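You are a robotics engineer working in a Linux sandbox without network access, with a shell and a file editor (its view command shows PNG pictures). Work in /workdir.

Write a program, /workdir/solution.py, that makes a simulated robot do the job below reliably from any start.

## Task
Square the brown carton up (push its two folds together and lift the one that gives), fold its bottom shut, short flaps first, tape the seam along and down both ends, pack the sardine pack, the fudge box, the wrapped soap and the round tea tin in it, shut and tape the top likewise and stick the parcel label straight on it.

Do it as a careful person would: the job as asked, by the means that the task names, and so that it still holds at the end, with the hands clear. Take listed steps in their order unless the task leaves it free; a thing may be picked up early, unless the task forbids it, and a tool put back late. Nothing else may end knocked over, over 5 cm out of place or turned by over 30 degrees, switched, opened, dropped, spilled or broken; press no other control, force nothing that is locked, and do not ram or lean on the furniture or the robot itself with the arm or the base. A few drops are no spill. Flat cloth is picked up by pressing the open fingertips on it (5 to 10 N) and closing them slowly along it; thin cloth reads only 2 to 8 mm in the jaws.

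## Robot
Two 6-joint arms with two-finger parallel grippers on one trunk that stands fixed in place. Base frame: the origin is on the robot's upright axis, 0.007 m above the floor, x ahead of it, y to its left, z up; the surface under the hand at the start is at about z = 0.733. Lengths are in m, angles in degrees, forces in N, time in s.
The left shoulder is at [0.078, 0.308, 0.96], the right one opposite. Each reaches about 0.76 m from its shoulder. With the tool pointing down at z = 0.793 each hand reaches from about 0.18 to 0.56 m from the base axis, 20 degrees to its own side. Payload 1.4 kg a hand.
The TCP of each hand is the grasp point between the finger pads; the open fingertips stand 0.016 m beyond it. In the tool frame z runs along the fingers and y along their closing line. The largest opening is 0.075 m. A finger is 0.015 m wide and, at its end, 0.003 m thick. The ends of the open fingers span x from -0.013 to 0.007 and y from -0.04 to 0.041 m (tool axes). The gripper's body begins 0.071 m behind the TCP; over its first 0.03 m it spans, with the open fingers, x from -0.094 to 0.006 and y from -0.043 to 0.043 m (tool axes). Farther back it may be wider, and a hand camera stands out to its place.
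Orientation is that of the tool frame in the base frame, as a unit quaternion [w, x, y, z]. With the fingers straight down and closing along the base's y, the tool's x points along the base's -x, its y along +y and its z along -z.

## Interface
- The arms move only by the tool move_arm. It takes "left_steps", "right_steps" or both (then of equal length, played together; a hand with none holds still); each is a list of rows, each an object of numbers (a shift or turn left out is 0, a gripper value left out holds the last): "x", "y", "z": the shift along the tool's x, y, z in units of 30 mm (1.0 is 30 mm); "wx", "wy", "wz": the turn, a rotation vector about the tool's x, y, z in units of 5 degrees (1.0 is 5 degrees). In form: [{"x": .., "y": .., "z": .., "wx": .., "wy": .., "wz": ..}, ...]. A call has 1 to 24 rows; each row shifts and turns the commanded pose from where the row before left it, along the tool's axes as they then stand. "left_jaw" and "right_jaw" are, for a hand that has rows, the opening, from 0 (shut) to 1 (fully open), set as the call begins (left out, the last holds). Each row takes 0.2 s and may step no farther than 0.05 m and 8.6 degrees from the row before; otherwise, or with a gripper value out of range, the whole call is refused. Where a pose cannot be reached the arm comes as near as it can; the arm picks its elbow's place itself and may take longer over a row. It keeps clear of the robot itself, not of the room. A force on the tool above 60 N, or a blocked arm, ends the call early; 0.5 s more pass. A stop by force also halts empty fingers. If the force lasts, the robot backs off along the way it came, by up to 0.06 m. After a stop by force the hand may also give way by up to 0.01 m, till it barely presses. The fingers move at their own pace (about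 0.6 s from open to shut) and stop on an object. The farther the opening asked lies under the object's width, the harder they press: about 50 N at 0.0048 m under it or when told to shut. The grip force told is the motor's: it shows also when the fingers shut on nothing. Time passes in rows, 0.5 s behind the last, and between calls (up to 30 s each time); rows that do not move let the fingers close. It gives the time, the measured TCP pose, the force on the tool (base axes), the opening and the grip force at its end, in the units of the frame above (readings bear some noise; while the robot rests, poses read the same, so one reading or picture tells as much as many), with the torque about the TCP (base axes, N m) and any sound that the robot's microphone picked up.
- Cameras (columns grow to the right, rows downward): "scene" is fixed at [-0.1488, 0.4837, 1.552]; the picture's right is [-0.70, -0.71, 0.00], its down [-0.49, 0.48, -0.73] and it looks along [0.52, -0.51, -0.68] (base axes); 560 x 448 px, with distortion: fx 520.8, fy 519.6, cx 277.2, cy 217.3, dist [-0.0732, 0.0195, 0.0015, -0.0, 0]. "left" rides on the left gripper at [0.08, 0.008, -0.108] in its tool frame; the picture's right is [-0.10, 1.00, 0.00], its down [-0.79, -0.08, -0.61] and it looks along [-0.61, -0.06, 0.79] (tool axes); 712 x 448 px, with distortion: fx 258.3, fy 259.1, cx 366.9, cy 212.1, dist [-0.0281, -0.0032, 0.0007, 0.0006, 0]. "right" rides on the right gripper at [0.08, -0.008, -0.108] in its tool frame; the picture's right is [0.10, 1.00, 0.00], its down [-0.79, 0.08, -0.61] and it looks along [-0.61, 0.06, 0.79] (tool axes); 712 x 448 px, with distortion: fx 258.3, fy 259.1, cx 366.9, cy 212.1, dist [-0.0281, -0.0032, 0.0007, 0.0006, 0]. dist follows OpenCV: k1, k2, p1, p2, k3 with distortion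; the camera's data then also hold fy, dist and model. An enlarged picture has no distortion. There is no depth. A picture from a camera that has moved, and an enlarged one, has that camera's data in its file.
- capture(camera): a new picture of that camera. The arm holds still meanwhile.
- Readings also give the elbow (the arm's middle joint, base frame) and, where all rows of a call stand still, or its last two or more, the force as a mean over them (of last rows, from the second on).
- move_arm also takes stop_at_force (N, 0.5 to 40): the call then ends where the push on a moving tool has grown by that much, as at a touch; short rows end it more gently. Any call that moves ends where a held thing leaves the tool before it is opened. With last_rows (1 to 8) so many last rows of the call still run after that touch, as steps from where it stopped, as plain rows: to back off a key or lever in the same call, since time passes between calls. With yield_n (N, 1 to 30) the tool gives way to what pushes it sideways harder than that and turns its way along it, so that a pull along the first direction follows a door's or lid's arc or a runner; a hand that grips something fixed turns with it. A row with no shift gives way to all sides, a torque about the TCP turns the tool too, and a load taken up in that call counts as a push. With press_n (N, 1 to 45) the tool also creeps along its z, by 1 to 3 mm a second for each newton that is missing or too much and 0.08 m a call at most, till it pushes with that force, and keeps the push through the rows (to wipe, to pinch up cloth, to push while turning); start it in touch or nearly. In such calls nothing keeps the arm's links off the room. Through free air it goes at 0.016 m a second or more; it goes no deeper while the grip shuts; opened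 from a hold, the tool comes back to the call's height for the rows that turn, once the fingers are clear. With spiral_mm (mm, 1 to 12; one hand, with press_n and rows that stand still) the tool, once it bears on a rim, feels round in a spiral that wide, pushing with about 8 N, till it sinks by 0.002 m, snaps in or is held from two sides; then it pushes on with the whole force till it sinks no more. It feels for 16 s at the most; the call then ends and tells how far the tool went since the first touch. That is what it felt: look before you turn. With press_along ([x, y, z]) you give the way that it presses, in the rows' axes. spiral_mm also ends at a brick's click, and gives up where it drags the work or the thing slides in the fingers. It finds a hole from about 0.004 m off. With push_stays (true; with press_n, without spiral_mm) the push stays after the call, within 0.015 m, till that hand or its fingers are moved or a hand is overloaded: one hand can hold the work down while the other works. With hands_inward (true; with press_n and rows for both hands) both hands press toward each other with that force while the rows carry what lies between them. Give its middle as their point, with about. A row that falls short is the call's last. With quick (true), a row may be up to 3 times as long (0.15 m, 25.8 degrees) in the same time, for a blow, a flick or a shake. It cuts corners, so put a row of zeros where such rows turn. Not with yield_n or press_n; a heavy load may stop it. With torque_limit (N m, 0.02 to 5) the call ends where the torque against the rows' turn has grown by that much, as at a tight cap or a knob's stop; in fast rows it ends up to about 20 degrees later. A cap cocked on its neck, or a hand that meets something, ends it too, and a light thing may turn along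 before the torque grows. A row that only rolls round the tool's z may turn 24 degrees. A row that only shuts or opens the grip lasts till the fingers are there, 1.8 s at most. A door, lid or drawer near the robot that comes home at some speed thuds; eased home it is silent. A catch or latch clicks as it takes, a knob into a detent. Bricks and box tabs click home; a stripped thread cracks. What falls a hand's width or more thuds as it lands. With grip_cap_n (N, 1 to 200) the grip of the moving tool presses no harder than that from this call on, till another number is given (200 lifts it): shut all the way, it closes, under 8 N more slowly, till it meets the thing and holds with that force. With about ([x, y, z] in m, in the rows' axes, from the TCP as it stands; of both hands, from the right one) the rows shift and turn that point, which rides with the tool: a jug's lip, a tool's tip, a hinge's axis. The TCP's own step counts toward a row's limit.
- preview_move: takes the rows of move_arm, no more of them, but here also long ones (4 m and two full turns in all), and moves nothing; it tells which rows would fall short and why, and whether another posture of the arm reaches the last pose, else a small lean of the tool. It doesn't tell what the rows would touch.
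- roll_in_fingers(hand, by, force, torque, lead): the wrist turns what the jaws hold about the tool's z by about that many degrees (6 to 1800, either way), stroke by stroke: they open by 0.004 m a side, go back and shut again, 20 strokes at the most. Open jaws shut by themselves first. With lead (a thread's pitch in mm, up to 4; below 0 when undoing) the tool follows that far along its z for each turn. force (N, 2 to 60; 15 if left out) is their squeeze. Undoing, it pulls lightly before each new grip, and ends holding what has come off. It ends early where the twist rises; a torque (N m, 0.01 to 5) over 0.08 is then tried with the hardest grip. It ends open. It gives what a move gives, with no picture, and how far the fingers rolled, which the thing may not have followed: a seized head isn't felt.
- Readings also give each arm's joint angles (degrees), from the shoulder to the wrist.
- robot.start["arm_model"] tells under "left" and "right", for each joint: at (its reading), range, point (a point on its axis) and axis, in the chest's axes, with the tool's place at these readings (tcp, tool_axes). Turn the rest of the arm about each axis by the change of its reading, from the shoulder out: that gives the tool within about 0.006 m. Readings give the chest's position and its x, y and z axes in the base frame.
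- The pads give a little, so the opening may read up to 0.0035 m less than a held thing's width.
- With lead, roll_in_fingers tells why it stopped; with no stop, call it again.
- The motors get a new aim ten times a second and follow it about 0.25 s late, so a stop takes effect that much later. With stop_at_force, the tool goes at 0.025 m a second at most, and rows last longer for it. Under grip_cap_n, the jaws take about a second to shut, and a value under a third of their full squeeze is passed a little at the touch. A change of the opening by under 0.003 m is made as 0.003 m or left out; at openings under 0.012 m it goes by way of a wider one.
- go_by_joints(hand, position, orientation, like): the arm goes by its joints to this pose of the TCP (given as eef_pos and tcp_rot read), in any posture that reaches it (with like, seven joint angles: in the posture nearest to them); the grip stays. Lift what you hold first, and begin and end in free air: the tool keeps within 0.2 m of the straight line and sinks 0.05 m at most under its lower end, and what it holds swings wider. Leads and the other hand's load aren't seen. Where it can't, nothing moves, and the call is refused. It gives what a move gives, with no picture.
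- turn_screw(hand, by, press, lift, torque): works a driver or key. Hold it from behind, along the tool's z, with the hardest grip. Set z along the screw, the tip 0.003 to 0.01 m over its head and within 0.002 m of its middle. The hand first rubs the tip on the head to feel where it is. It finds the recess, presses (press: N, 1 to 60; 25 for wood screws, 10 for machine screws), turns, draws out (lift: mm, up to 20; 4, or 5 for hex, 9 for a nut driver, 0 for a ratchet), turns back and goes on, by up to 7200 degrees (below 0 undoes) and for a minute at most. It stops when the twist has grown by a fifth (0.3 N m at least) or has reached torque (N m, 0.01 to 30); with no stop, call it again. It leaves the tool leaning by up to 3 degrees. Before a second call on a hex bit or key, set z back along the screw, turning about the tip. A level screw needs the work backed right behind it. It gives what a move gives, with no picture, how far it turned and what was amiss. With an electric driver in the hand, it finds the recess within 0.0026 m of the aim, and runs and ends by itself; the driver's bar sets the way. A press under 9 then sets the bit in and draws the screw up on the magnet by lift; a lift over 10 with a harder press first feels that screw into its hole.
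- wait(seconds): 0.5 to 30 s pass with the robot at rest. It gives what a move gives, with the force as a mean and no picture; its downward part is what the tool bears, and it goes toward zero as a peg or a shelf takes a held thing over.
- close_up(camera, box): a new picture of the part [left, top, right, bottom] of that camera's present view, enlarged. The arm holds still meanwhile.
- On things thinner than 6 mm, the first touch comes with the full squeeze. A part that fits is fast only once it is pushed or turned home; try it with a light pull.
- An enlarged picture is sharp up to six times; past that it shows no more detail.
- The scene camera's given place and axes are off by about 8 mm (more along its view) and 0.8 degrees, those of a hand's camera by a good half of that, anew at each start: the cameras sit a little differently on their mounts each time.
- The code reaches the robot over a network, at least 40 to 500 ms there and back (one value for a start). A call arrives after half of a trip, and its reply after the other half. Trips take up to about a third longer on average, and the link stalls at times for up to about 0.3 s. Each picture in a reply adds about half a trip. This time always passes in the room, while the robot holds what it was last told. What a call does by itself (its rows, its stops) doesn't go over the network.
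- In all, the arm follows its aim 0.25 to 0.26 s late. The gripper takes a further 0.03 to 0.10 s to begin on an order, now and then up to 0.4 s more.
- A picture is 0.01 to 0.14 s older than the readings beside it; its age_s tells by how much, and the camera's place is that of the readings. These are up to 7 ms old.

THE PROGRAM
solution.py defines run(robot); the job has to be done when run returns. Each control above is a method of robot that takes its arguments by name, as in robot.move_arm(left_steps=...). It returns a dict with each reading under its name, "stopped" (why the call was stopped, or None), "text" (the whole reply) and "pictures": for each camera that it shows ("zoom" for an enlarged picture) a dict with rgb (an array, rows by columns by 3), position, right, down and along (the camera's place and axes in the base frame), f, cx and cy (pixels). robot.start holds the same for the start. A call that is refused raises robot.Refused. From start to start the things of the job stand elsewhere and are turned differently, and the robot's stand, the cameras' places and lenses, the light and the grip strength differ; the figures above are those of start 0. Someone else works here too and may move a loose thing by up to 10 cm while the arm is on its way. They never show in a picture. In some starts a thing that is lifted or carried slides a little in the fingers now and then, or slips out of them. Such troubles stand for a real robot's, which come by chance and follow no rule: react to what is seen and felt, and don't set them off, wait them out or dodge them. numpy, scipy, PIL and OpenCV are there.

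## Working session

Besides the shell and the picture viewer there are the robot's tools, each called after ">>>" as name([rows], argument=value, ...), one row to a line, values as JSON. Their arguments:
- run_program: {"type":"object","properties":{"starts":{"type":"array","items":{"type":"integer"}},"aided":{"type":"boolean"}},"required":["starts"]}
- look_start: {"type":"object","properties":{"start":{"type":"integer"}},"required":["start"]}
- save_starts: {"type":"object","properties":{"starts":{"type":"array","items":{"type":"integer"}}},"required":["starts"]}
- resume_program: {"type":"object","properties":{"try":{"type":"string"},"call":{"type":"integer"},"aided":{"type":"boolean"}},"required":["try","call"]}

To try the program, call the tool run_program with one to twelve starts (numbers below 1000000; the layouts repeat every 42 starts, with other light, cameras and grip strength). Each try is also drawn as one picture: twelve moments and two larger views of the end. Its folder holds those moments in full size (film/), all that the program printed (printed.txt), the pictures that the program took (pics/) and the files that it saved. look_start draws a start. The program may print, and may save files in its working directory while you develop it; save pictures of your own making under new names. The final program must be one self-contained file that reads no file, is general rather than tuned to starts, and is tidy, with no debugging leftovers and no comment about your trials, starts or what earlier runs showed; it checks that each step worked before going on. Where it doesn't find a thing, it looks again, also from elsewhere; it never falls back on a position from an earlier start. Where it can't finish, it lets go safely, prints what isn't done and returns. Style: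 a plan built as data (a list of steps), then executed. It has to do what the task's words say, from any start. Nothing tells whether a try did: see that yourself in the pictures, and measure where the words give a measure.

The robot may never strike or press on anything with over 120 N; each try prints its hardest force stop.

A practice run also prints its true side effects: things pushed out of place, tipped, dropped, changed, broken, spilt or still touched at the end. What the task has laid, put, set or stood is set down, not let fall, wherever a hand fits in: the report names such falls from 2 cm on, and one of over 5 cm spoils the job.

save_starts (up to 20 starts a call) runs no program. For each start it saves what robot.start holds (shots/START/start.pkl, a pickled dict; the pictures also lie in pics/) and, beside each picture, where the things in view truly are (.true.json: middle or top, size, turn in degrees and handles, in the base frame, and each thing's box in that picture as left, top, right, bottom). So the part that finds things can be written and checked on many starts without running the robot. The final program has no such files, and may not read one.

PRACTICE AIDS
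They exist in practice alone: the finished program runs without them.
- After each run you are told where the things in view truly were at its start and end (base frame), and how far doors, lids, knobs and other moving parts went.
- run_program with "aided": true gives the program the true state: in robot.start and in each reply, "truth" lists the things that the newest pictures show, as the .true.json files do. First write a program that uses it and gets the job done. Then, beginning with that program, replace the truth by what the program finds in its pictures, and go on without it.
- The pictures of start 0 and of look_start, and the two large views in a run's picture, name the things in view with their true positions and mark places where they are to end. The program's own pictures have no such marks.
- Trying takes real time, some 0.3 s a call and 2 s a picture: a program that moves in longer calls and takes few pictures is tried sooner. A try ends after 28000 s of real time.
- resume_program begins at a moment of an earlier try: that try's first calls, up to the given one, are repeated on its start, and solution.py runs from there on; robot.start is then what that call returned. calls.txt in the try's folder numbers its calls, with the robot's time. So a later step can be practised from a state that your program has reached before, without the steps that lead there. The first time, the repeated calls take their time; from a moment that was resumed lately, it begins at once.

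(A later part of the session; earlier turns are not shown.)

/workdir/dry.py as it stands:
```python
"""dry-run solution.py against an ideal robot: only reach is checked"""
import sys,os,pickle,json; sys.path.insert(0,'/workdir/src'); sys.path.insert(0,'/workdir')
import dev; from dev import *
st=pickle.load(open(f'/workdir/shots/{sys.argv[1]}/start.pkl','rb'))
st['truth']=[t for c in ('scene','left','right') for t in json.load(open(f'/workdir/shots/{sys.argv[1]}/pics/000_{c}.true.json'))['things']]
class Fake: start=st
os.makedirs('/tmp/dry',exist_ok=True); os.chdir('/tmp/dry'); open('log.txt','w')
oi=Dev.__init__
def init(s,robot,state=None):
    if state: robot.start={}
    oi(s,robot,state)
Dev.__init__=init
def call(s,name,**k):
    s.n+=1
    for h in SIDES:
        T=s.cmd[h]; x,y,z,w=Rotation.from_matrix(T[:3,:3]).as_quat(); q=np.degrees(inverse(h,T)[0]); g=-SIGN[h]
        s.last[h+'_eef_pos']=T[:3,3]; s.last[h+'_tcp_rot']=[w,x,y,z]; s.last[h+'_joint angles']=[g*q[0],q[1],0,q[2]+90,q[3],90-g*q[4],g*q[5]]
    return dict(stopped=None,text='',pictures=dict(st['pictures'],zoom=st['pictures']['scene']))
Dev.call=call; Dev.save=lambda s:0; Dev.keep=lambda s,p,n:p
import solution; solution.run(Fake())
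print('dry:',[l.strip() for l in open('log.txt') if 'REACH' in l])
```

```bash
cd /workdir && cat p/former.py p/closer.py p/taper.py
```

```text
from handler import *

# ---------------------------------------------------------------- forming the carton

# The ways in which the four edges of the shut fingers run from their tip.
FINGER_EDGES = grid((0, -1), (-0.29, 0.29), [-1])
PINCH = 0.05

# Where both arms reach all round the standing carton: x, y and the seam's heading.
WORK_SPOT = np.array([0.41, -0.195, 118])


def off_spot(poses):
    yaw = np.degrees(np.arctan2(poses[..., 1, 0], poses[..., 0, 0]))
    return (((poses[..., :2, 3] - WORK_SPOT[:2]) / 0.045) ** 2).sum(-1) + np.minimum((wrap(yaw - WORK_SPOT[2], 180) / 9) ** 2, 4)


def slant(turns, outward):
    """By how many degrees the shut fingers' foremost edge leans outward from upright."""
    edges = turns @ FINGER_EDGES.T
    return np.degrees(np.arctan2(outward @ edges, Z @ edges)).min(-1)


def tip_on(point, turns, *normals):
    """Tool poses whose shut fingertips touch, at the point, the faces with these normals."""
    return tip_at(point + sum((np.abs(n @ turns) @ [0.008, 0.003, 0])[..., None] * n for n in normals), turns)


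class Former(Handler):
    """Squares the carton, turns it over and folds its flaps."""

    def fold_pushes(self, carton, angles):
        """For both hands: the ways of their tips at the two folds, from above the table through these corner angles.

        The tips' edge lies level and bears on the crease itself, where a push opens the carton most easily."""
        G, choices, others = ground(carton.pose, self.table), [], [None] * (len(angles) + 2)
        skew, tilt, roll, along = grid(range(-75, 76, 10), range(15, 56, 5), (90, -90), (0, -0.018, 0.018, -0.033, 0.033)).T
        for side in SIDES:
            out = SIGN[side] * G[:3, 0]
            turns = rot(Z, heading(-out) + skew) @ rot(Y, 180 - tilt) @ rot(Z, roll)
            creases = [[-0.12 - 0.17 * math.cos(a), 0, 0.004 + 0.17 * math.sin(a)] if side == "right" else [0.12, 0, 0.0035] for a in np.radians(angles)]
            poses = [tip_on(apply(G, crease + along[:, None] * Y - 0.0015 * Z), turns, out) for crease in creases]
            poses = [pose(0.012 * out + 0.045 * Z) @ poses[0], pose(0.009 * out) @ poses[0]] + poses
            stages = [Stage(P, 0, self.solids("carton"), moved(pose(-0.012 * out), shape("carton", bent(carton, {"corner": a}))), other=q)
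                      for P, a, q in zip(poses, [2, 2, *angles], others)]
            Q = self.arms[side].inverse(poses[2])[0]
            stages.append(Stage(pose(0.02 * Z) @ self.arms[side].forward(Q + self.give(side, Q, -30 * out)), 0, ()))
            prefer = (along / 0.04) ** 2 + (skew / 60) ** 2 + ((tilt - 38) / (22 if side == "right" else 14)) ** 2 + np.maximum(0, 1 - slant(turns, out) / 8) ** 2
            choices.append(self.choose(side, stages, prefer))
            self.whys = getattr(self, "whys", [])[-1:] + [(self.why, np.array([skew, tilt, roll, along * 1000])[:, choices[-1].index])]  #D
            others = self.arms[side].inverse(choices[-1].poses)[0]
        return choices

    def feel_table(self, choices):
        """Ease the tips onto the table under their second poses. Gives their poses, corrected by the heights felt."""
        goals = {c.side: tip_on(np.r_[apply(c.poses[1], TIP)[:2], self.table], c.poses[1][:3, :3], Z) for c in choices}
        self.creep({side: pose(0.012 * Z) @ goal for side, goal in goals.items()}, tries=1, speed=0.07)
        self.move(goals, GENTLY, push={side: -4 * Z for side in goals})
        log("   table felt", [(mm(self.lag(side)), self.effort(side).round()) for side in goals])  #D
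        return {c.side: pose(-np.clip(self.lag(c.side)[2] - 0.001, -0.008, 0.008) * Z) @ c.poses for c in choices}

    def raise_walls(self, carton, attempt):
        """Push the carton's folds together, and lift the right one till the walls stand upright. The hands stay on it."""
        corner = angle(carton, "corner") if angle(carton, "corner") > 6 else 2
        angles = [corner] + [a for a in (12, 25, 40, 60, 75, 88) if a > corner + 5 or a > 80]
        choices = self.fold_pushes(carton, angles)
        log("   folds", self.whys)  #D
        self.come_to(choices)
        left_up, right_up, most = ((0.001, -0.001, 22), (0.002, -0.004, 28), (0.0, 0.002, 26), (0.0, -0.007, 31))[attempt % 4]
        ways = {side: pose(up * Z) @ way for (side, way), up in zip(self.feel_table(choices).items(), (left_up, right_up))}
        self.creep({side: way[1] for side, way in ways.items()}, 0.0015, speed=0.06)
        forces = np.interp(angles, (12, 25, 40, 60, 90), (most if corner < 12 else 16, 15, 10, 7, 5))
        for n, force in [(2, 3), (2, 0.4 * forces[0]), *enumerate(forces, 2)]:
            span = apply(ways["left"][n], TIP) - apply(ways["right"][n], TIP)
            push = {"left": -force * unit(span) * [1, 1, 0] - (n > 3) * 3 * Z, "right": force * unit(span)}
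            self.move({side: way[n] for side, way in ways.items()}, 0.07 if n > 2 else GENTLY, 3 * (n == 2), push=push)
            off = (self.lag("right") - self.lag("left")) @ unit(span)
            self.shoot("scene", corners(shape("carton", carton))) if n in (3, 5) else None  #D
            peek("truth", (n, force, mm(off), [(mm(apply(inv(ground(carton.pose, self.table)), self.point(k))), self.effort(k).round()) for k in SIDES]))  #D
            self.things["carton"] = bent(carton, {"corner": angles[n - 2]})
            first = off if n == 2 else first
            if off < -0.012 - 0.0007 * force or off - first > 0.024:
                self.move({side: way[n:1:-1] for side, way in ways.items()}, 0.07, push={side: 0.2 * push[side] for side in SIDES})
                self.move({side: way[1::-1] for side, way in ways.items()}, 0.07)
                raise Failed("the carton did not open")
        return {side: way[-2] for side, way in ways.items()}

    def break_in(self, holds, most):
        """Lean the walls over the other way and back, so that the creases stop pulling the carton flat."""
        carton, G = self.carton, ground(self.carton.pose, self.table)
        steps = grid(np.arange(-0.06, 0.13, 0.02), np.arange(-0.12, 0.05, 0.02), [0])
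        places = pose(steps)
        cost = sum(self.crowding(places, shape("carton", bent(carton, {"corner": a})), 0.025, 0.08, "carton") for a in (90, most)) + 6 * np.hypot(*steps[:, :2].T)
        cost += sum(self.rate(side, [Stage(pose(share * steps) @ holds[side], 0, self.solids("carton")) for share in (0.5, 1)]) for side in SIDES)
        place = places[cost.argmin()]
        log("   slide", mm(place[:3, 3]), cost.min())  #D
        self.move({side: place @ holds[side] for side in SIDES}, 0.07, push=self.push)
        self.things["carton"] = carton = carton._replace(pose=place @ carton.pose)
        self.move({"left": pose(0.012 * G[:3, 0] + 0.06 * Z) @ place @ holds["left"]})
        angles, forces = (90, 90, 100, 115, 130, most, 130, 115, 100, 91), (0, 6, 6, 4, 2, 2, 1, 1, 2, 4)
        cartons = [bent(carton, {"corner": a}) for a in angles]
        turns, along = np.tile(ANY_TURN, (2, 1, 1)), np.repeat([0.0, 0.05], len(ANY_TURN))
        poses = [tip_on(apply(carton_plates(c)["back"].pose, np.outer(along, X) + CARD / 2 * Y), turns, Z) for c in cartons]
        poses[0] = pose(0.03 * Z) @ poses[0]
        stages = [Stage(P, 0, self.solids("carton"), shape("carton", c), other=self.joints("right")) for P, c in zip(poses, cartons[:6])]
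        choice = self.choose("left", stages, 2 + 2 * turns[:, 2, 2] + 5 * along)
        log("   top", self.why)  #D
        self.come_to([choice])
        for n in range(1, len(angles)):
            self.move({"left": poses[n][choice.index]}, 0.04 if n == 1 else 0.08, push={"left": -forces[n] * Z})
            self.shoot("scene") if n in (1, 5, 9) else None  #D
            peek("truth", (angles[n], mm(self.lag("left")), self.effort("left").round())) if n in (1, 5, 9) else None  #D
            if n == 2:
                self.move({"right": pose(-0.05 * G[:3, 0] + 0.02 * Z) @ place @ holds["right"]})
        self.move({"left": poses[0][choice.index]}, 0.06)

    def square(self, attempt):
        """Square the flat carton up, so that it stays so by itself."""
        carton = self.watch(*[bent(self.carton, {"corner": a}) for a in ((2, 25, 50, 75, 100) if attempt else [2])])
        if angle(carton, "corner") < 76:
            self.break_in(self.raise_walls(carton, attempt), min(142 + 3 * attempt, 154))
            self.step_back()
            if angle(self.watch(*[bent(self.carton, {"corner": a}) for a in (90, 65, 40)]), "corner") < 76:
                raise Failed("the carton sank back")

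    def pinch_for(self, cartons, hinge, skews=(0,)):
        """The best way for a hand to pinch a flap and take the carton through these states. It may come in askew to the flap."""
        lean, flip, off, skew = grid(range(-70, 71, 10), (0, 180), np.linspace(-1, 1, 7), skews).T
        plates = [carton_plates(carton) for carton in cartons]
        flaps = [P.pop(hinge) for P in plates]
        at, turns = np.outer(off * (flaps[0].half[0] - 0.035), X) + (FLAP / 2 - 0.018) * Z, rot(Y, 180 + lean) @ rot(Z, flip)
        entry, held, out = pose(at, rot(X, skew) @ turns), pose(at, turns), pose(0.055 * Z - 0.015 * turns[:, :, 2])
        others, rests = self.solids("carton"), [list(P.values()) for P in plates]
        stages = [Stage(flaps[0].pose @ out @ entry, PINCH, others + rests[0] + flaps[:1]), Stage(flaps[0].pose @ entry, PINCH, others, rests[0])]
        stages += [Stage(flap.pose @ held, CARD, others, rest) for flap, rest in zip(flaps[1:], rests[1:])]
        stages.append(Stage(flaps[-1].pose @ out @ held, PINCH, others + rests[-1]))
        return cheapest(self.choose(side, stages, 0.5 * off ** 2 + (lean / 80) ** 2 + (skew / 30) ** 2) for side in SIDES)

    def work_spots(self, carton, yaws=range(108, 131, 4)):
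        """Poses for the standing carton, and what each costs for lack of room and for being out of the hands' best reach."""
        steps = grid(np.arange(-0.08, 0.09, 0.02), np.arange(-0.08, 0.09, 0.02), yaws)
        turns = wrap(steps[:, 2] - heading(carton.pose[:3, 0]), 180)
        places = pose(np.c_[WORK_SPOT[:2] + steps[:, :2], 0 * turns], rot(Z, turns)) @ pose(-carton.pose[:3, 3] * [1, 1, 0])
        goals = places @ carton.pose
        return goals, self.crowding(places, shape("carton", carton), 0.045, 0.03, "carton") + off_spot(goals)

    def carry_by_flap(self, cartons, choice, firm=1):
        """Pinch a flap, take the carton through its states, and let go. The jaws shut fully only in the state numbered firm."""
        side, poses = choice.side, choice.poses
        self.come_to([choice], [PINCH])
        self.check_still(cartons[0])
        self.creep({side: poses[1]}, 0.004, 2, 5)
        if firm:
            self.grip(side, 0.022)
            self.move({side: poses[1 + firm]}, 0.08)
        if not 0.0012 < self.grip(side, 0) < 0.0065:
            raise Failed("the jaws missed the flap")
        for carton, goal in zip(cartons[firm + 1:], poses[firm + 2:]):
            self.things["carton"] = carton
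            self.move({side: goal}, GENTLY if carton is cartons[-1] else 0.1)
            self.shoot("scene")  #D
            peek("truth", (mm(carton.pose[:3, 3] - self.table * Z), mm(self.opening(side))))  #D
        self.grip(side, PINCH)
        self.move({side: poses[-1]})
        self.step_back(side)

    def stand_up(self, attempt):
        """Lift the lying carton by its upper bottom flap, and stand it on its top flaps."""
        carton = self.watch()
        B = carton.pose
        edge = apply(B, [0, -(WIDTH + CARD) / 2, HEIGHT / 2 + FLAP])
        tipped = pose(edge, rot(B[:3, 0], 25)) @ pose(-edge) @ B
        goals, cost = self.work_spots(resting(carton._replace(pose=B @ turn(X, 90)), self.table), range(28, 170, 15))

        def plan(n):
            way = [resting(carton._replace(pose=P), self.table + 0.015) for P in blend(tipped, goals[n], np.array([0.3, 0.65, 1]))]
            cartons = [carton, carton._replace(pose=tipped), *way, carton._replace(pose=goals[n])]
            choice = self.pinch_for(cartons, ("back", "bottom"), (0, -12, -24))
            return choice.cost + sum(self.crowding(pose()[None], shape("carton", c), 0.02, 1, "carton")[0] for c in way[:2]), (cartons, choice)

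        cost, (cartons, choice) = cheapest_of(cost + np.random.default_rng(attempt).uniform(0, 1, len(cost)), plan, 25)
        log("   stand", cost, choice.cost, choice.side, mm(cartons[-1].pose[:2, 3]), heading(cartons[-1].pose[:3, 0]))  #D
        self.carry_by_flap(cartons, choice)
        self.watch()

    def set_handy(self, attempt):
        """Move the standing carton by a flap to where the hands can best work on it."""
        carton = self.watch()
        goals, cost = self.work_spots(carton)
        if self.crowding(pose()[None], shape("carton", carton), 0.045, 0.03, "carton")[0] + off_spot(carton.pose) > cost.min() + 0.8 + 0.5 * attempt:
            goal, end = goals[cost.argmin()], "top" if carton.pose[2, 2] > 0 else "bottom"
            cartons = [carton._replace(pose=P) for P in (carton.pose, *pose(0.012 * Z) @ blend(carton.pose, goal, np.array([0, 1])), goal)]
            self.carry_by_flap(cartons, cheapest(self.pinch_for(cartons, (wall, end)) for wall in WALLS), 0)
            if gap(self.watch().pose, goal)[0] > 0.025:
                raise Failed("the carton is not where it was put")
from former import *

# ---------------------------------------------------------------- folding the flaps shut

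FLAP_FORCE = 4.5

# The middle of the fingers' slanting backs, in the tool frame.
BACKS = np.array([-0.048, 0, -0.0235])


def spring_back(most):
    """The angle at which a flap comes to rest after it was folded this far."""
    return 0.66 * (most - 12)


def seam_frame(carton):
    """A level frame in the middle of the upper end's shut face, with x along the seam towards the robot's left."""
    along = unit(carton.pose[:3, 0] * [1, 1, 0])
    middle = np.mean([carton_plates(carton)[wall].pose[:3, 3] for wall in WALLS], 0) + (HEIGHT / 2 + CARD) * Z
    return pose(middle, axes(Z, along * np.sign(along @ [-0.5, 0.87, 0])))


def touching(plate, points, turns, opening):
    """Tool poses with the tips at points on a plate, backed off till the hand just touches it; and by how far."""
    balls, poses = np.vstack(hand_parts(opening)), tip_at(apply(plate.pose, points), turns)
    local = carry(inv(plate.pose) @ poses, balls)
    over = (np.abs(local[..., 0]) < plate.half[0] + 0.004) & (np.abs(local[..., 2]) < plate.half[2] + 0.006)
    back = np.where(over, plate.half[1] + balls[:, 3] - local[..., 1], 0).max(-1)
    return pose(back[..., None] * plate.pose[:3, 1]) @ poses, back


class Closer(Former):
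    """Folds an end of the carton shut."""

    def stroke(self, side, hinge, cartons, opening, turns, spots, prefer, others):
        """The best way for a hand to come to a flap and push it through the carton's states, while the other arm takes these postures.

        Of the turns, one is picked for the stroke's second half, and then another to begin with."""
        plates = [carton_plates(carton) for carton in cartons]
        flaps, solids, count = [P.pop(hinge) for P in plates], self.solids("carton"), len(cartons)

        def stages_for(numbers, runs, spots):
            poses, backs = zip(*[touching(flaps[n], spots, R, opening) for n, R in zip(numbers, runs)])
            stages = [Stage(P, opening, solids, list(plates[n].values()), other=others[n]) for n, P in zip(numbers, poses)]
            return stages, (np.array(backs) ** 2).mean(0) / 0.015 ** 2

        stages, cost = stages_for(range(count // 2 + 1, count), [turns] * count, spots)
        best = self.choose(side, stages, prefer + cost).index
        swing = logm(turns[best].T @ turns)
        near = np.flatnonzero((np.linalg.norm(swing, axis=1) < 1) & (spots == spots[best]).all(1))
        shares = np.clip(1.2 - 1.2 * np.arange(count) / (count // 2 + 1), 0, 1)
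        stages, cost = stages_for(range(count), [turns[best] @ expm(share * swing[near]) for share in shares], spots[best])
        outward = flaps[0].pose[:3, 1]
        coming = [Stage(pose(0.03 * outward + 0.05 * Z) @ stages[0].poses, opening, solids + shape("carton", cartons[0]), other=others[0]),
                  stages[0]._replace(poses=pose(0.015 * outward) @ stages[0].poses)]
        return self.choose(side, coming + stages, 0.5 * (prefer[near] + prefer[best]) + cost + (swing[near] ** 2).sum(1))

    def short_strokes(self, carton, end, most):
        """The left hand's open jaws bear on their flap at two points, which holds the carton square while the flaps go in."""
        S, plates = seam_frame(carton), carton_plates(carton)
        hinges = [(wall, end) for wall in sorted(SHORT, key=lambda wall: -plates[wall].pose[:3, 3] @ S[:3, 0])]
        angles = np.linspace([angle(carton, hinge) for hinge in hinges], most, 9)
        cartons = [bent(carton, dict(zip(hinges, pair), corner=90)) for pair in angles]
        cartons = [c._replace(pose=S @ inv(seam_frame(c)) @ c.pose) for c in cartons]
        tilt, flip = grid(range(0, 76, 3), (0, 180)).T
        turns, spot = S[:3, :3] @ rot(Y, 180 + tilt) @ rot(Z, flip), (0.06 - FLAP / 2) * Z
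        left = self.stroke("left", hinges[0], cartons, OPEN, turns, np.tile(spot, (len(turns), 1)), ((tilt - 35) / 40) ** 2, [None] * 9)
        self.whys = [self.why]  #D
        right = self.stroke("right", hinges[1], cartons, 0, ANY_TURN, np.tile(spot, (len(ANY_TURN), 1)), np.zeros(len(ANY_TURN)),
                            self.arms["left"].inverse(left.poses[2:])[0])
        self.whys.append(self.why)  #D
        return hinges, cartons, [left, right]

    def bridge(self, carton, end, wall):
        """The right hand's way to hold both short flaps down with its fingers' slanting backs, clear of this wall's flap."""
        S = seam_frame(carton)
        aside = -carton_plates(carton)[wall].pose[:3, 1]
        yaw, twist, off = grid((0, 180), range(-16, 17, 4), (0.02, 0.026, 0.032)).T
        turns = S[:3, :3] @ rot(Z, yaw + twist) @ rot(Y, 225)
        down = pose(S[:3, 3] + off[:, None] * aside - 0.005 * Z - turns @ BACKS, turns)
        held = carton_plates(bent(carton, {(wall, end): 50}))
        stages = [Stage(pose(0.1 * Z) @ down, 0, self.solids()), Stage(down, 0, self.solids("carton"), [held[w, end] for w in LONG])]
        return self.choose("right", stages, (twist / 25) ** 2)

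    def long_strokes(self, carton, end, walls, bridged):
        """The left hand folds the first of these walls' flaps and the right one the other. Gives the cost, too."""
        hinges, along = [(wall, end) for wall in walls], seam_frame(carton)[:3, 0]
        carton = bent(carton, {(wall, end): 90 for wall in SHORT})
        start = np.array([angle(carton, hinge) for hinge in hinges])
        angles, bridge, others = np.linspace(start, 88, 6), None, [None] * 6
        if bridged:
            bridge, half = self.bridge(carton, end, walls[0]), [max(50, start[0]), start[1]]
            angles = np.r_[np.linspace(start, half, 4), np.linspace(half, 88, 6)[1:]]
            others = [self.arms["right"].inverse(bridge.poses[1])[0]] * 4 + others
        cartons, choices = [bent(carton, dict(zip(hinges, pair))) for pair in angles], []
        for side, hinge in zip(SIDES, hinges):
            turns, off = np.tile(ANY_TURN, (2, 1, 1)), np.repeat([0.006, 0.025], len(ANY_TURN))
            spots = np.outer(off * SIGN[side] * np.sign(carton_plates(carton)[hinge].pose[:3, 0] @ along), X) + (0.064 - FLAP / 2) * Z
            prefer = 8 * np.maximum(0, 0.45 + SIGN[side] * turns[:, :, 2] @ along) ** 2 + (20 if bridged else 100) * (off - 0.006)
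            choices.append(self.stroke(side, hinge, cartons if side == "left" else cartons[-6:], 0, turns, spots, prefer, others))
            self.whys = getattr(self, "whys", [])[-1:] + [self.why]  #D
            others = self.arms[side].inverse(choices[-1].poses[-6:])[0]
        return sum(choice.cost for choice in choices + [bridge] * bridged), hinges, cartons, choices, bridge

    def push_flaps(self, hinges, cartons, ways):
        """Take the hands along their ways, a pose for each state of the carton, and see that their flaps give."""
        self.move({side: way[0] for side, way in ways.items()}, 0.06, push=self.push)
        for n, carton in enumerate(cartons[1:], 1):
            inward = {side: -carton_plates(carton)[hinge].pose[:3, 1] for side, hinge in zip(ways, hinges)}
            self.creep({side: way[n] for side, way in ways.items()}, 0.004, 1 + 2 * (carton is cartons[-1]), 6, speed=0.07,
                       push={side: FLAP_FORCE * inward[side] for side in ways})
            self.things["carton"] = bent(carton, {hinge: max(spring_back(angle(carton, hinge)), angle(cartons[0], hinge)) for hinge in hinges})
            if n % 2 == (len(cartons) - 1) % 2:  #D
                self.shoot("scene", corners(shape("carton", carton)))  #D
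                peek("truth", ([round(angle(carton, h)) for h in hinges], [(mm(self.lag(k)), self.effort(k).round()) for k in ways]))  #D
            if sum(self.lag(side) @ inward[side] for side in ways) > 0.035:
                self.move({side: way[n::-1] for side, way in ways.items()})
                raise Failed("a flap does not give")

    def fold_short(self, attempt, end):
        """Fold the short flaps in, and on beyond shut, so that they spring back as little as may be."""
        carton = self.watch()
        most, enough = (153 + 3 * min(attempt, 2), 85) if end == "bottom" else (122, 55)
        if flap_angles(carton, SHORT, end).min() < enough:
            hinges, cartons, choices = self.short_strokes(carton, end, most)
            log("   short", self.whys)  #D
            self.come_to(choices, (OPEN, 0))
            self.move({c.side: c.poses[1] for c in choices})
            self.push_flaps(hinges, cartons, {c.side: c.poses[2:] for c in choices})
            back = [n for n, c in enumerate(cartons, 2) if angle(c, hinges[0]) > 90][::-1]
            self.move({c.side: [*c.poses[back], pose(0.13 * Z) @ c.poses[back[-1]]] for c in choices})
            self.step_back()
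            if flap_angles(self.watch(), SHORT, end).min() < enough - 2 * attempt:
                raise Failed("the short flaps sprang back too far")

    def fold_long(self, attempt, end):
        """Fold the long flaps over the short ones, which are held down meanwhile if they stand up."""
        carton = self.watch()
        if flap_angles(carton, LONG, end).min() < 44:
            bridged = bool(end == "top" and flap_angles(carton, LONG, end).max() < 40)
            _, hinges, cartons, (left, right), bridge = cheapest(self.long_strokes(carton, end, walls, bridged) for walls in (LONG, LONG[::-1]))
            log("   long", hinges, left.cost, right.cost, bridge and bridge.cost)  #D
            self.come_to([left, bridge or right])
            self.move({c.side: c.poses[1] for c in (left, right)[:2 - bridged]})
            if bridged:
                self.creep({"right": bridge.poses[1]}, speed=0.07, push={"right": -5 * Z})
                self.push_flaps(hinges, cartons[:4], {"left": left.poses[2:6]})
                self.move({"right": bridge.poses[0]})
                self.things["carton"] = cartons[3]
                self.come_to([right])
                self.move({"right": right.poses[1]})
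            self.push_flaps(hinges, cartons[-6:], {c.side: c.poses[-6:] for c in (left, right)})
            self.move({c.side: pose(0.07 * Z + 0.025 * carton_plates(carton)[wall].pose[:3, 1]) @ c.poses[-1] for c, (wall, _) in zip((left, right), hinges)})
            self.things["carton"] = bent(self.carton, {hinge: 52 for hinge in hinges})
            self.step_back()
            if flap_angles(self.watch(), LONG, end).min() < 44:
                raise Failed("the long flaps sprang back too far")
from closer import *

# ---------------------------------------------------------------- taping

GUN_GRIP = pose([-0.195, 0.031, -0.004], rot(Y, -30) @ axes(-Z, X))

# The roller's way: along the seam and above it, the gun's backward lean, and the push along the seam and upward.
END = LENGTH / 2 + CARD / 2 + ROLLER
TAPE_WAY = np.array([(-END - 0.03, -0.05, 12, 0, 0), (-END, -0.072, 12, 5.5, 0), (-END, -0.005, 12, 5.5, 0), (-END + 0.004, 0.009, 14, 2, -1),
                     (-END + 0.015, ROLLER, 16, 0.7, -6), (0.01, ROLLER, 16, 0.7, -6),
                     (END - 0.015, ROLLER, -30, 0.7, -6), (END - 0.004, 0.009, -40, -2, -2), (END, -0.005, -45, -5.5, 0),
                     (END, -0.072, -45, -5.5, 0), (END + 0.06, -0.05, -45, 0, 0)])
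HANDOVER = 5


def gun_poses(S, way):
    return S @ pose(way[:, :1] * X + way[:, 1:2] * Z, rot(Y, -way[:, 2]) @ axes(Y, -Z))


class Taper(Closer):
    """Tapes a seam with the gun in the right hand, while the left one holds the carton."""

    def tape_plan(self, carton, end, grip):
        """The right hand's way with the gun, and the left hand's two holds: first on both long flaps, then beside the seam."""
        S, solids = seam_frame(carton), self.solids("carton", "tape gun")
        shut = shape("carton", bent(carton, {(wall, end): 90 for wall in WALLS}))
        guns = gun_poses(S, TAPE_WAY)
        held = balls_round(shape("tape gun", Thing(pose())), grip)
        way = self.choose("right", [Stage(gun @ grip, 0.022, solids, held=held) for gun in guns], stay=0)
        self.whys = [self.why]  #D
        passing = [(shape("tape gun", Thing(gun)), q) for gun, q in zip(guns, self.arms["right"].inverse(way.poses)[0])]
        along, tilt, flip = grid((0.065, 0.08), range(-10, 61, 5), (0, 180)).T
        first = S @ tip_at(np.outer(along, X), rot(Y, 180 + tilt) @ rot(Z, flip))
        spots = np.repeat(grid((0.1, 0.06, 0.0), (-0.07, 0.07), [0]), len(ANY_TURN), 0)
        second = tip_on(apply(S, spots), np.tile(ANY_TURN, (6, 1, 1)), Z)
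        holds = []
        for poses, opening, moments, prefer in ((first, OPEN, passing[HANDOVER:HANDOVER + 1], ((tilt - 25) / 40) ** 2 + 10 * (along - 0.065)),
                                                (second, 0, passing[HANDOVER:], 2 * (1 + second[:, 2, 2]) ** 2 + 3 * spots[:, 0])):
            stages = [Stage(pose((0.03 + 0.6 * opening) * Z) @ poses, opening, solids + moments[0][0], other=moments[0][1])]
            holds.append(self.choose("left", stages + [Stage(poses, opening, solids + gun, shut, other=q) for gun, q in moments], prefer))
            self.whys.append(self.why)  #D
        return way, *holds
```

```bash
cd /workdir && cat p/harness.py p/trace_dev.py t/dry.py t/d1.py
```

```text
"""development harness: logging, truth comparison, overlays, checkpoints for resume"""
import os,glob,pickle,time,json,traceback
import trace_dev
from models import *
from PIL import Image
TRUE={'tape gun':'blue tape gun','tea tin':'round tea tin','feeder':'parcel label','label':'parcel label','leaflet':'carton leaflet'}
class H: n=0; T={}; job=None; t0=time.time(); c0=time.process_time(); k=0; pics=True; shots=[]
def write(s):
    with open('log.txt','a') as f: print(H.n,s,file=f)
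def note(r):
    for t in r.get('truth',[]): H.T[t['name'].replace('brown carton ','')]=dict(t,n=H.n)
def on_call(rig,name,r):
    H.n+=1; note(r)
    ex=[l[:150] for l in r['text'].split('\n') if l and not l.startswith(('time','stops so far','stopped in','left_','right_','chest','taken','heard')) and 'joints allow' not in l and 'times; it has' not in l]
    if (ex and name!='close_up') or r['stopped']: log('  call',name,r['stopped'],ex)
    for k,p in r.get('pictures',{}).items():
        with open(f'shot{H.n:03d}.pkl','wb') as f: pickle.dump(dict(pic=p,last={a:b for a,b in (r if 'left_eef_pos' in r else rig.reply).items() if a!='pictures'},T=H.T,trim=rig.trim),f)
def true_carton(T=None):
    T=T or H.T; ws=[(T[w+' wall']['n'],T[w+' wall']['now'] if w!='back' else 180-T[w+' wall']['now']) for w in ('left','right','back') if w+' wall' in T]
    if not ws: return None
    form=np.array([max(ws)[1]]+[T.get(f'{w} {e} flap',{'now':0})['now'] for w,e in HINGES[1:]]); A=[];B=[];n=[]
    for k,s in carton_plates(Thing(pose(),form)).items():
        name='brown carton' if k=='front' else k+' wall' if isinstance(k,str) else f'{k[0]} {k[1]} flap'
        if name in T: A.append(s.pose[:3,3]);B.append(T[name]['centre']);n.append(T[name]['n'])
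    m=np.array(n)>=sorted(n)[-3]; A=np.array(A)[m];B=np.array(B)[m]
    R=Rotation.align_vectors(B-B.mean(0),A-A.mean(0))[0].as_matrix()
    return Thing(pose(B.mean(0)-R@A.mean(0),R),form)
def true_thing(name):
    if name=='carton': return true_carton()
    t=H.T.get(TRUE.get(name,name))
    if t is None or name=='leaflet': return None
    T=pose(t['centre'],rot(Z,t['yaw']+90*(name in('feeder','label'))))
    return Thing(T@pose([.1405,-.0495,0]) if name=='tape gun' else T,[t['size'][0]/2/GOODS[name][1][0]] if name in GOODS else [])
def say_carton(c): B=c.pose; return (mm(B[:3,3]-[0,0,H.job.table]),'yaw',round(heading(B[:3,0])),'roll',round(math.degrees(math.atan2(B[2,1],B[2,2]))),'pitch',round(math.degrees(math.asin(B[2,0]))),'c',round(c.form[0]),'top',np.round(c.form[1:5]),'bot',np.round(c.form[5:]))
def truth(tag='',name='carton'):
    t=true_thing(name)
    if t is None: return log('   ',tag) if tag else None
    log('   ',tag,'TRUE',*(say_carton(t) if name=='carton' else (name,mm(t.pose[:3,3]-[0,0,H.job.table]),round(heading(t.pose[:3,0])),'tilt',H.T[TRUE.get(name,name)].get('tilt'))))
def draw(view,eye,solids):
    img=view.rgb.copy(); img[view.clear<0.5]=img[view.clear<0.5]*[1,1,0.8]+[0,0,35]
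    P,o,w,inner=outline(view,eye,solids,TRUNK[:1],0.008)
    for (u,v),i in zip(view.project(P,eye),inner): cv2.circle(img,(int(u*16),int(v*16)),12,(255,255,0) if i else (0,255,0),-1,cv2.LINE_AA,4)
    return img,len(P)
def on_fit(name,views,eyes,solids,score):
    if not H.pics: return
    I=[draw(v,e,solids) for v,e in zip(views,eyes)]
    if len(I)>3: I=sorted(I,key=lambda i:-i[1])[:3]
    h=max(i[0].shape[0] for i in I); img=np.hstack([np.pad(i[0],((0,h-i[0].shape[0]),(0,0),(0,0))) for i in I]); H.k+=1
    cv2.putText(img,f'{H.n} {name} {score:.2f}',(5,25),0,0.8,(255,255,255),2); Image.fromarray(img).save(f'o{H.n:03d}_{H.k:03d}_{name.replace(" ","")}.jpg',quality=90)
def on_seen(job,name,views,seen):
    on_fit(name,views,seen.fit.eyes,shape(name,seen.thing),seen.score); t=true_thing(name); s=seen.thing; e=()
    if t is not None:
        dy=wrap(heading(s.pose[:3,0])-heading(t.pose[:3,0]),180 if name in GOODS else 360)*(name!='tea tin')
        e=('ERR',mm(s.pose[:3,3]-t.pose[:3,3]),round(dy,1),np.round(np.array(s.form)-t.form,2 if name in GOODS else 0))
    log('  seen',name,'%.2f/%.2f'%(seen.score,seen.fit.match),seen.fit.count,*(say_carton(s) if name=='carton' else (mm(s.pose[:3,3]-[0,0,job.table]),round(heading(s.pose[:3,0])))),*e)
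def key(r): return np.r_[r['time'],r['left_joint angles'],r['right_joint angles']]
def checkpoint(job,index,label=''):
    d={k:v for k,v in job.__dict__.items() if k!='robot'}; d['reply']={k:v for k,v in job.reply.items() if k!='pictures'}
    with open(f'ck{H.n:04d}.pkl','wb') as f: pickle.dump(key(job.reply),f); pickle.dump((d,index,H.n,H.T),f)
    log('STEP',index,label,'| sim',round(job.reply['time']),'wall',round(time.time()-H.t0),'cpu',round(time.process_time()-H.c0))
def restore(job):
    H.job=job; trace_dev.hooks.update(log=write,call=on_call,fit=on_fit,seen=on_seen,truth=truth,checkpoint=checkpoint); r=job.robot.start; index=0; name=''
    if r['time']>0:
        fs=sorted(glob.glob('/workdir/runs/*_'+os.getcwd().split('_')[-1]+'/ck????.pkl'))[::-1]
        e=[np.abs(pickle.load(open(f,'rb'))-key(r)).sum() for f in fs]; name=fs[int(np.argmin(e))],min(e)
        with open(name[0],'rb') as f: pickle.load(f); d,index,H.n,H.T=pickle.load(f)
        job.__dict__.update(d)
    note(r); log('begin',time.strftime('%X'),name); return index
def begin(cls,robot):
    if robot.start['time']>0: job=cls.__new__(cls); job.robot=robot
    else: job=cls(robot)
    return job,restore(job)
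"""development-only tracing (lines that use it end in #D and are stripped by build.py)"""
import numpy as np
np.set_printoptions(precision=3, suppress=True, linewidth=200)
hooks={}
def _f(a):
    if isinstance(a,(float,np.floating)): return '%.3g'%a
    if isinstance(a,np.ndarray): return '['+' '.join('%.3g'%round(float(v),3) for v in a.ravel())+']'
    if isinstance(a,(list,tuple)): return '('+' '.join(_f(v) for v in a)+')'
    if isinstance(a,dict): return ' '.join(f'{k}:{_f(v)}' for k,v in a.items())
    return str(a)
def log(*a):
    s=' '.join(_f(v) for v in a)
    if 'log' in hooks: hooks['log'](s)
    else: print(s)
def mm(v): return (np.asarray(v,float)*1000).round()
def peek(what,*a,**k):
    if what in hooks: return hooks[what](*a,**k)
from common import *
from survey import *
import copy
LAY=pickle.load(open('/workdir/t/lay.pkl','rb')); st=pickle.load(open('/workdir/shots/9/start.pkl','rb'))
def make(cls,n):
    class Fake:
        start=st; Refused=KeyError; t=0
        def move_arm(s,**k):
            s.t+=.7+.2*max([len(b) for a,b in k.items() if 'steps' in a]+[0]); r=dict(j.reply,stopped=None,text='',time=s.t)
            for h in SIDES:
                T=AS_READ[h].forward(j.aim[h]); r[h+'_eef_pos']=T[:3,3]; r[h+'_tcp_rot']=np.roll(Rotation.from_matrix(T[:3,:3]).as_quat(),1)
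                if h+'_jaw' in k: r[h+'_grip_width']=max(k[h+'_jaw']*.075,getattr(j,'fake_width',.003))
            return r
        wait=move_arm
    class Dry(cls):
        def shoot(s,*a,**k): pass
        def watch(s,*g,**k):
            if g: s.things['carton']=g[0]
            return s.carton
        def locate(s,name,*a,**k): return s.things[name]
    j=Dry(Fake()); j.table,j.things=copy.deepcopy(LAY[n]); j.home=dict(j.things)
    feet=corners([s for s in j.solids() if s.colour]); j.free=cv2.convexHull(feet[feet[:,2]<j.table+.02,:2].astype(np.float32))[:,0].astype(float)
    j.step_back(); return j
from dry import *
from taper import *
import trace_dev
trace_dev.hooks['log']=lambda s: print(s) if any(k in s for k in sys.argv[2].split(',')) else None
for n in eval(sys.argv[1]):
    print('==',n); j=make(Taper,n); t=time.time()
    try:
        j.square(0); j.stand_up(0); j.set_handy(0); j.fold_short(0,'bottom'); j.fold_long(0,'bottom')
    except Failed as e: print('FAILED',e)
    print('%.1f s cpu, sim %d'%(time.time()-t,j.reply['time']))
```

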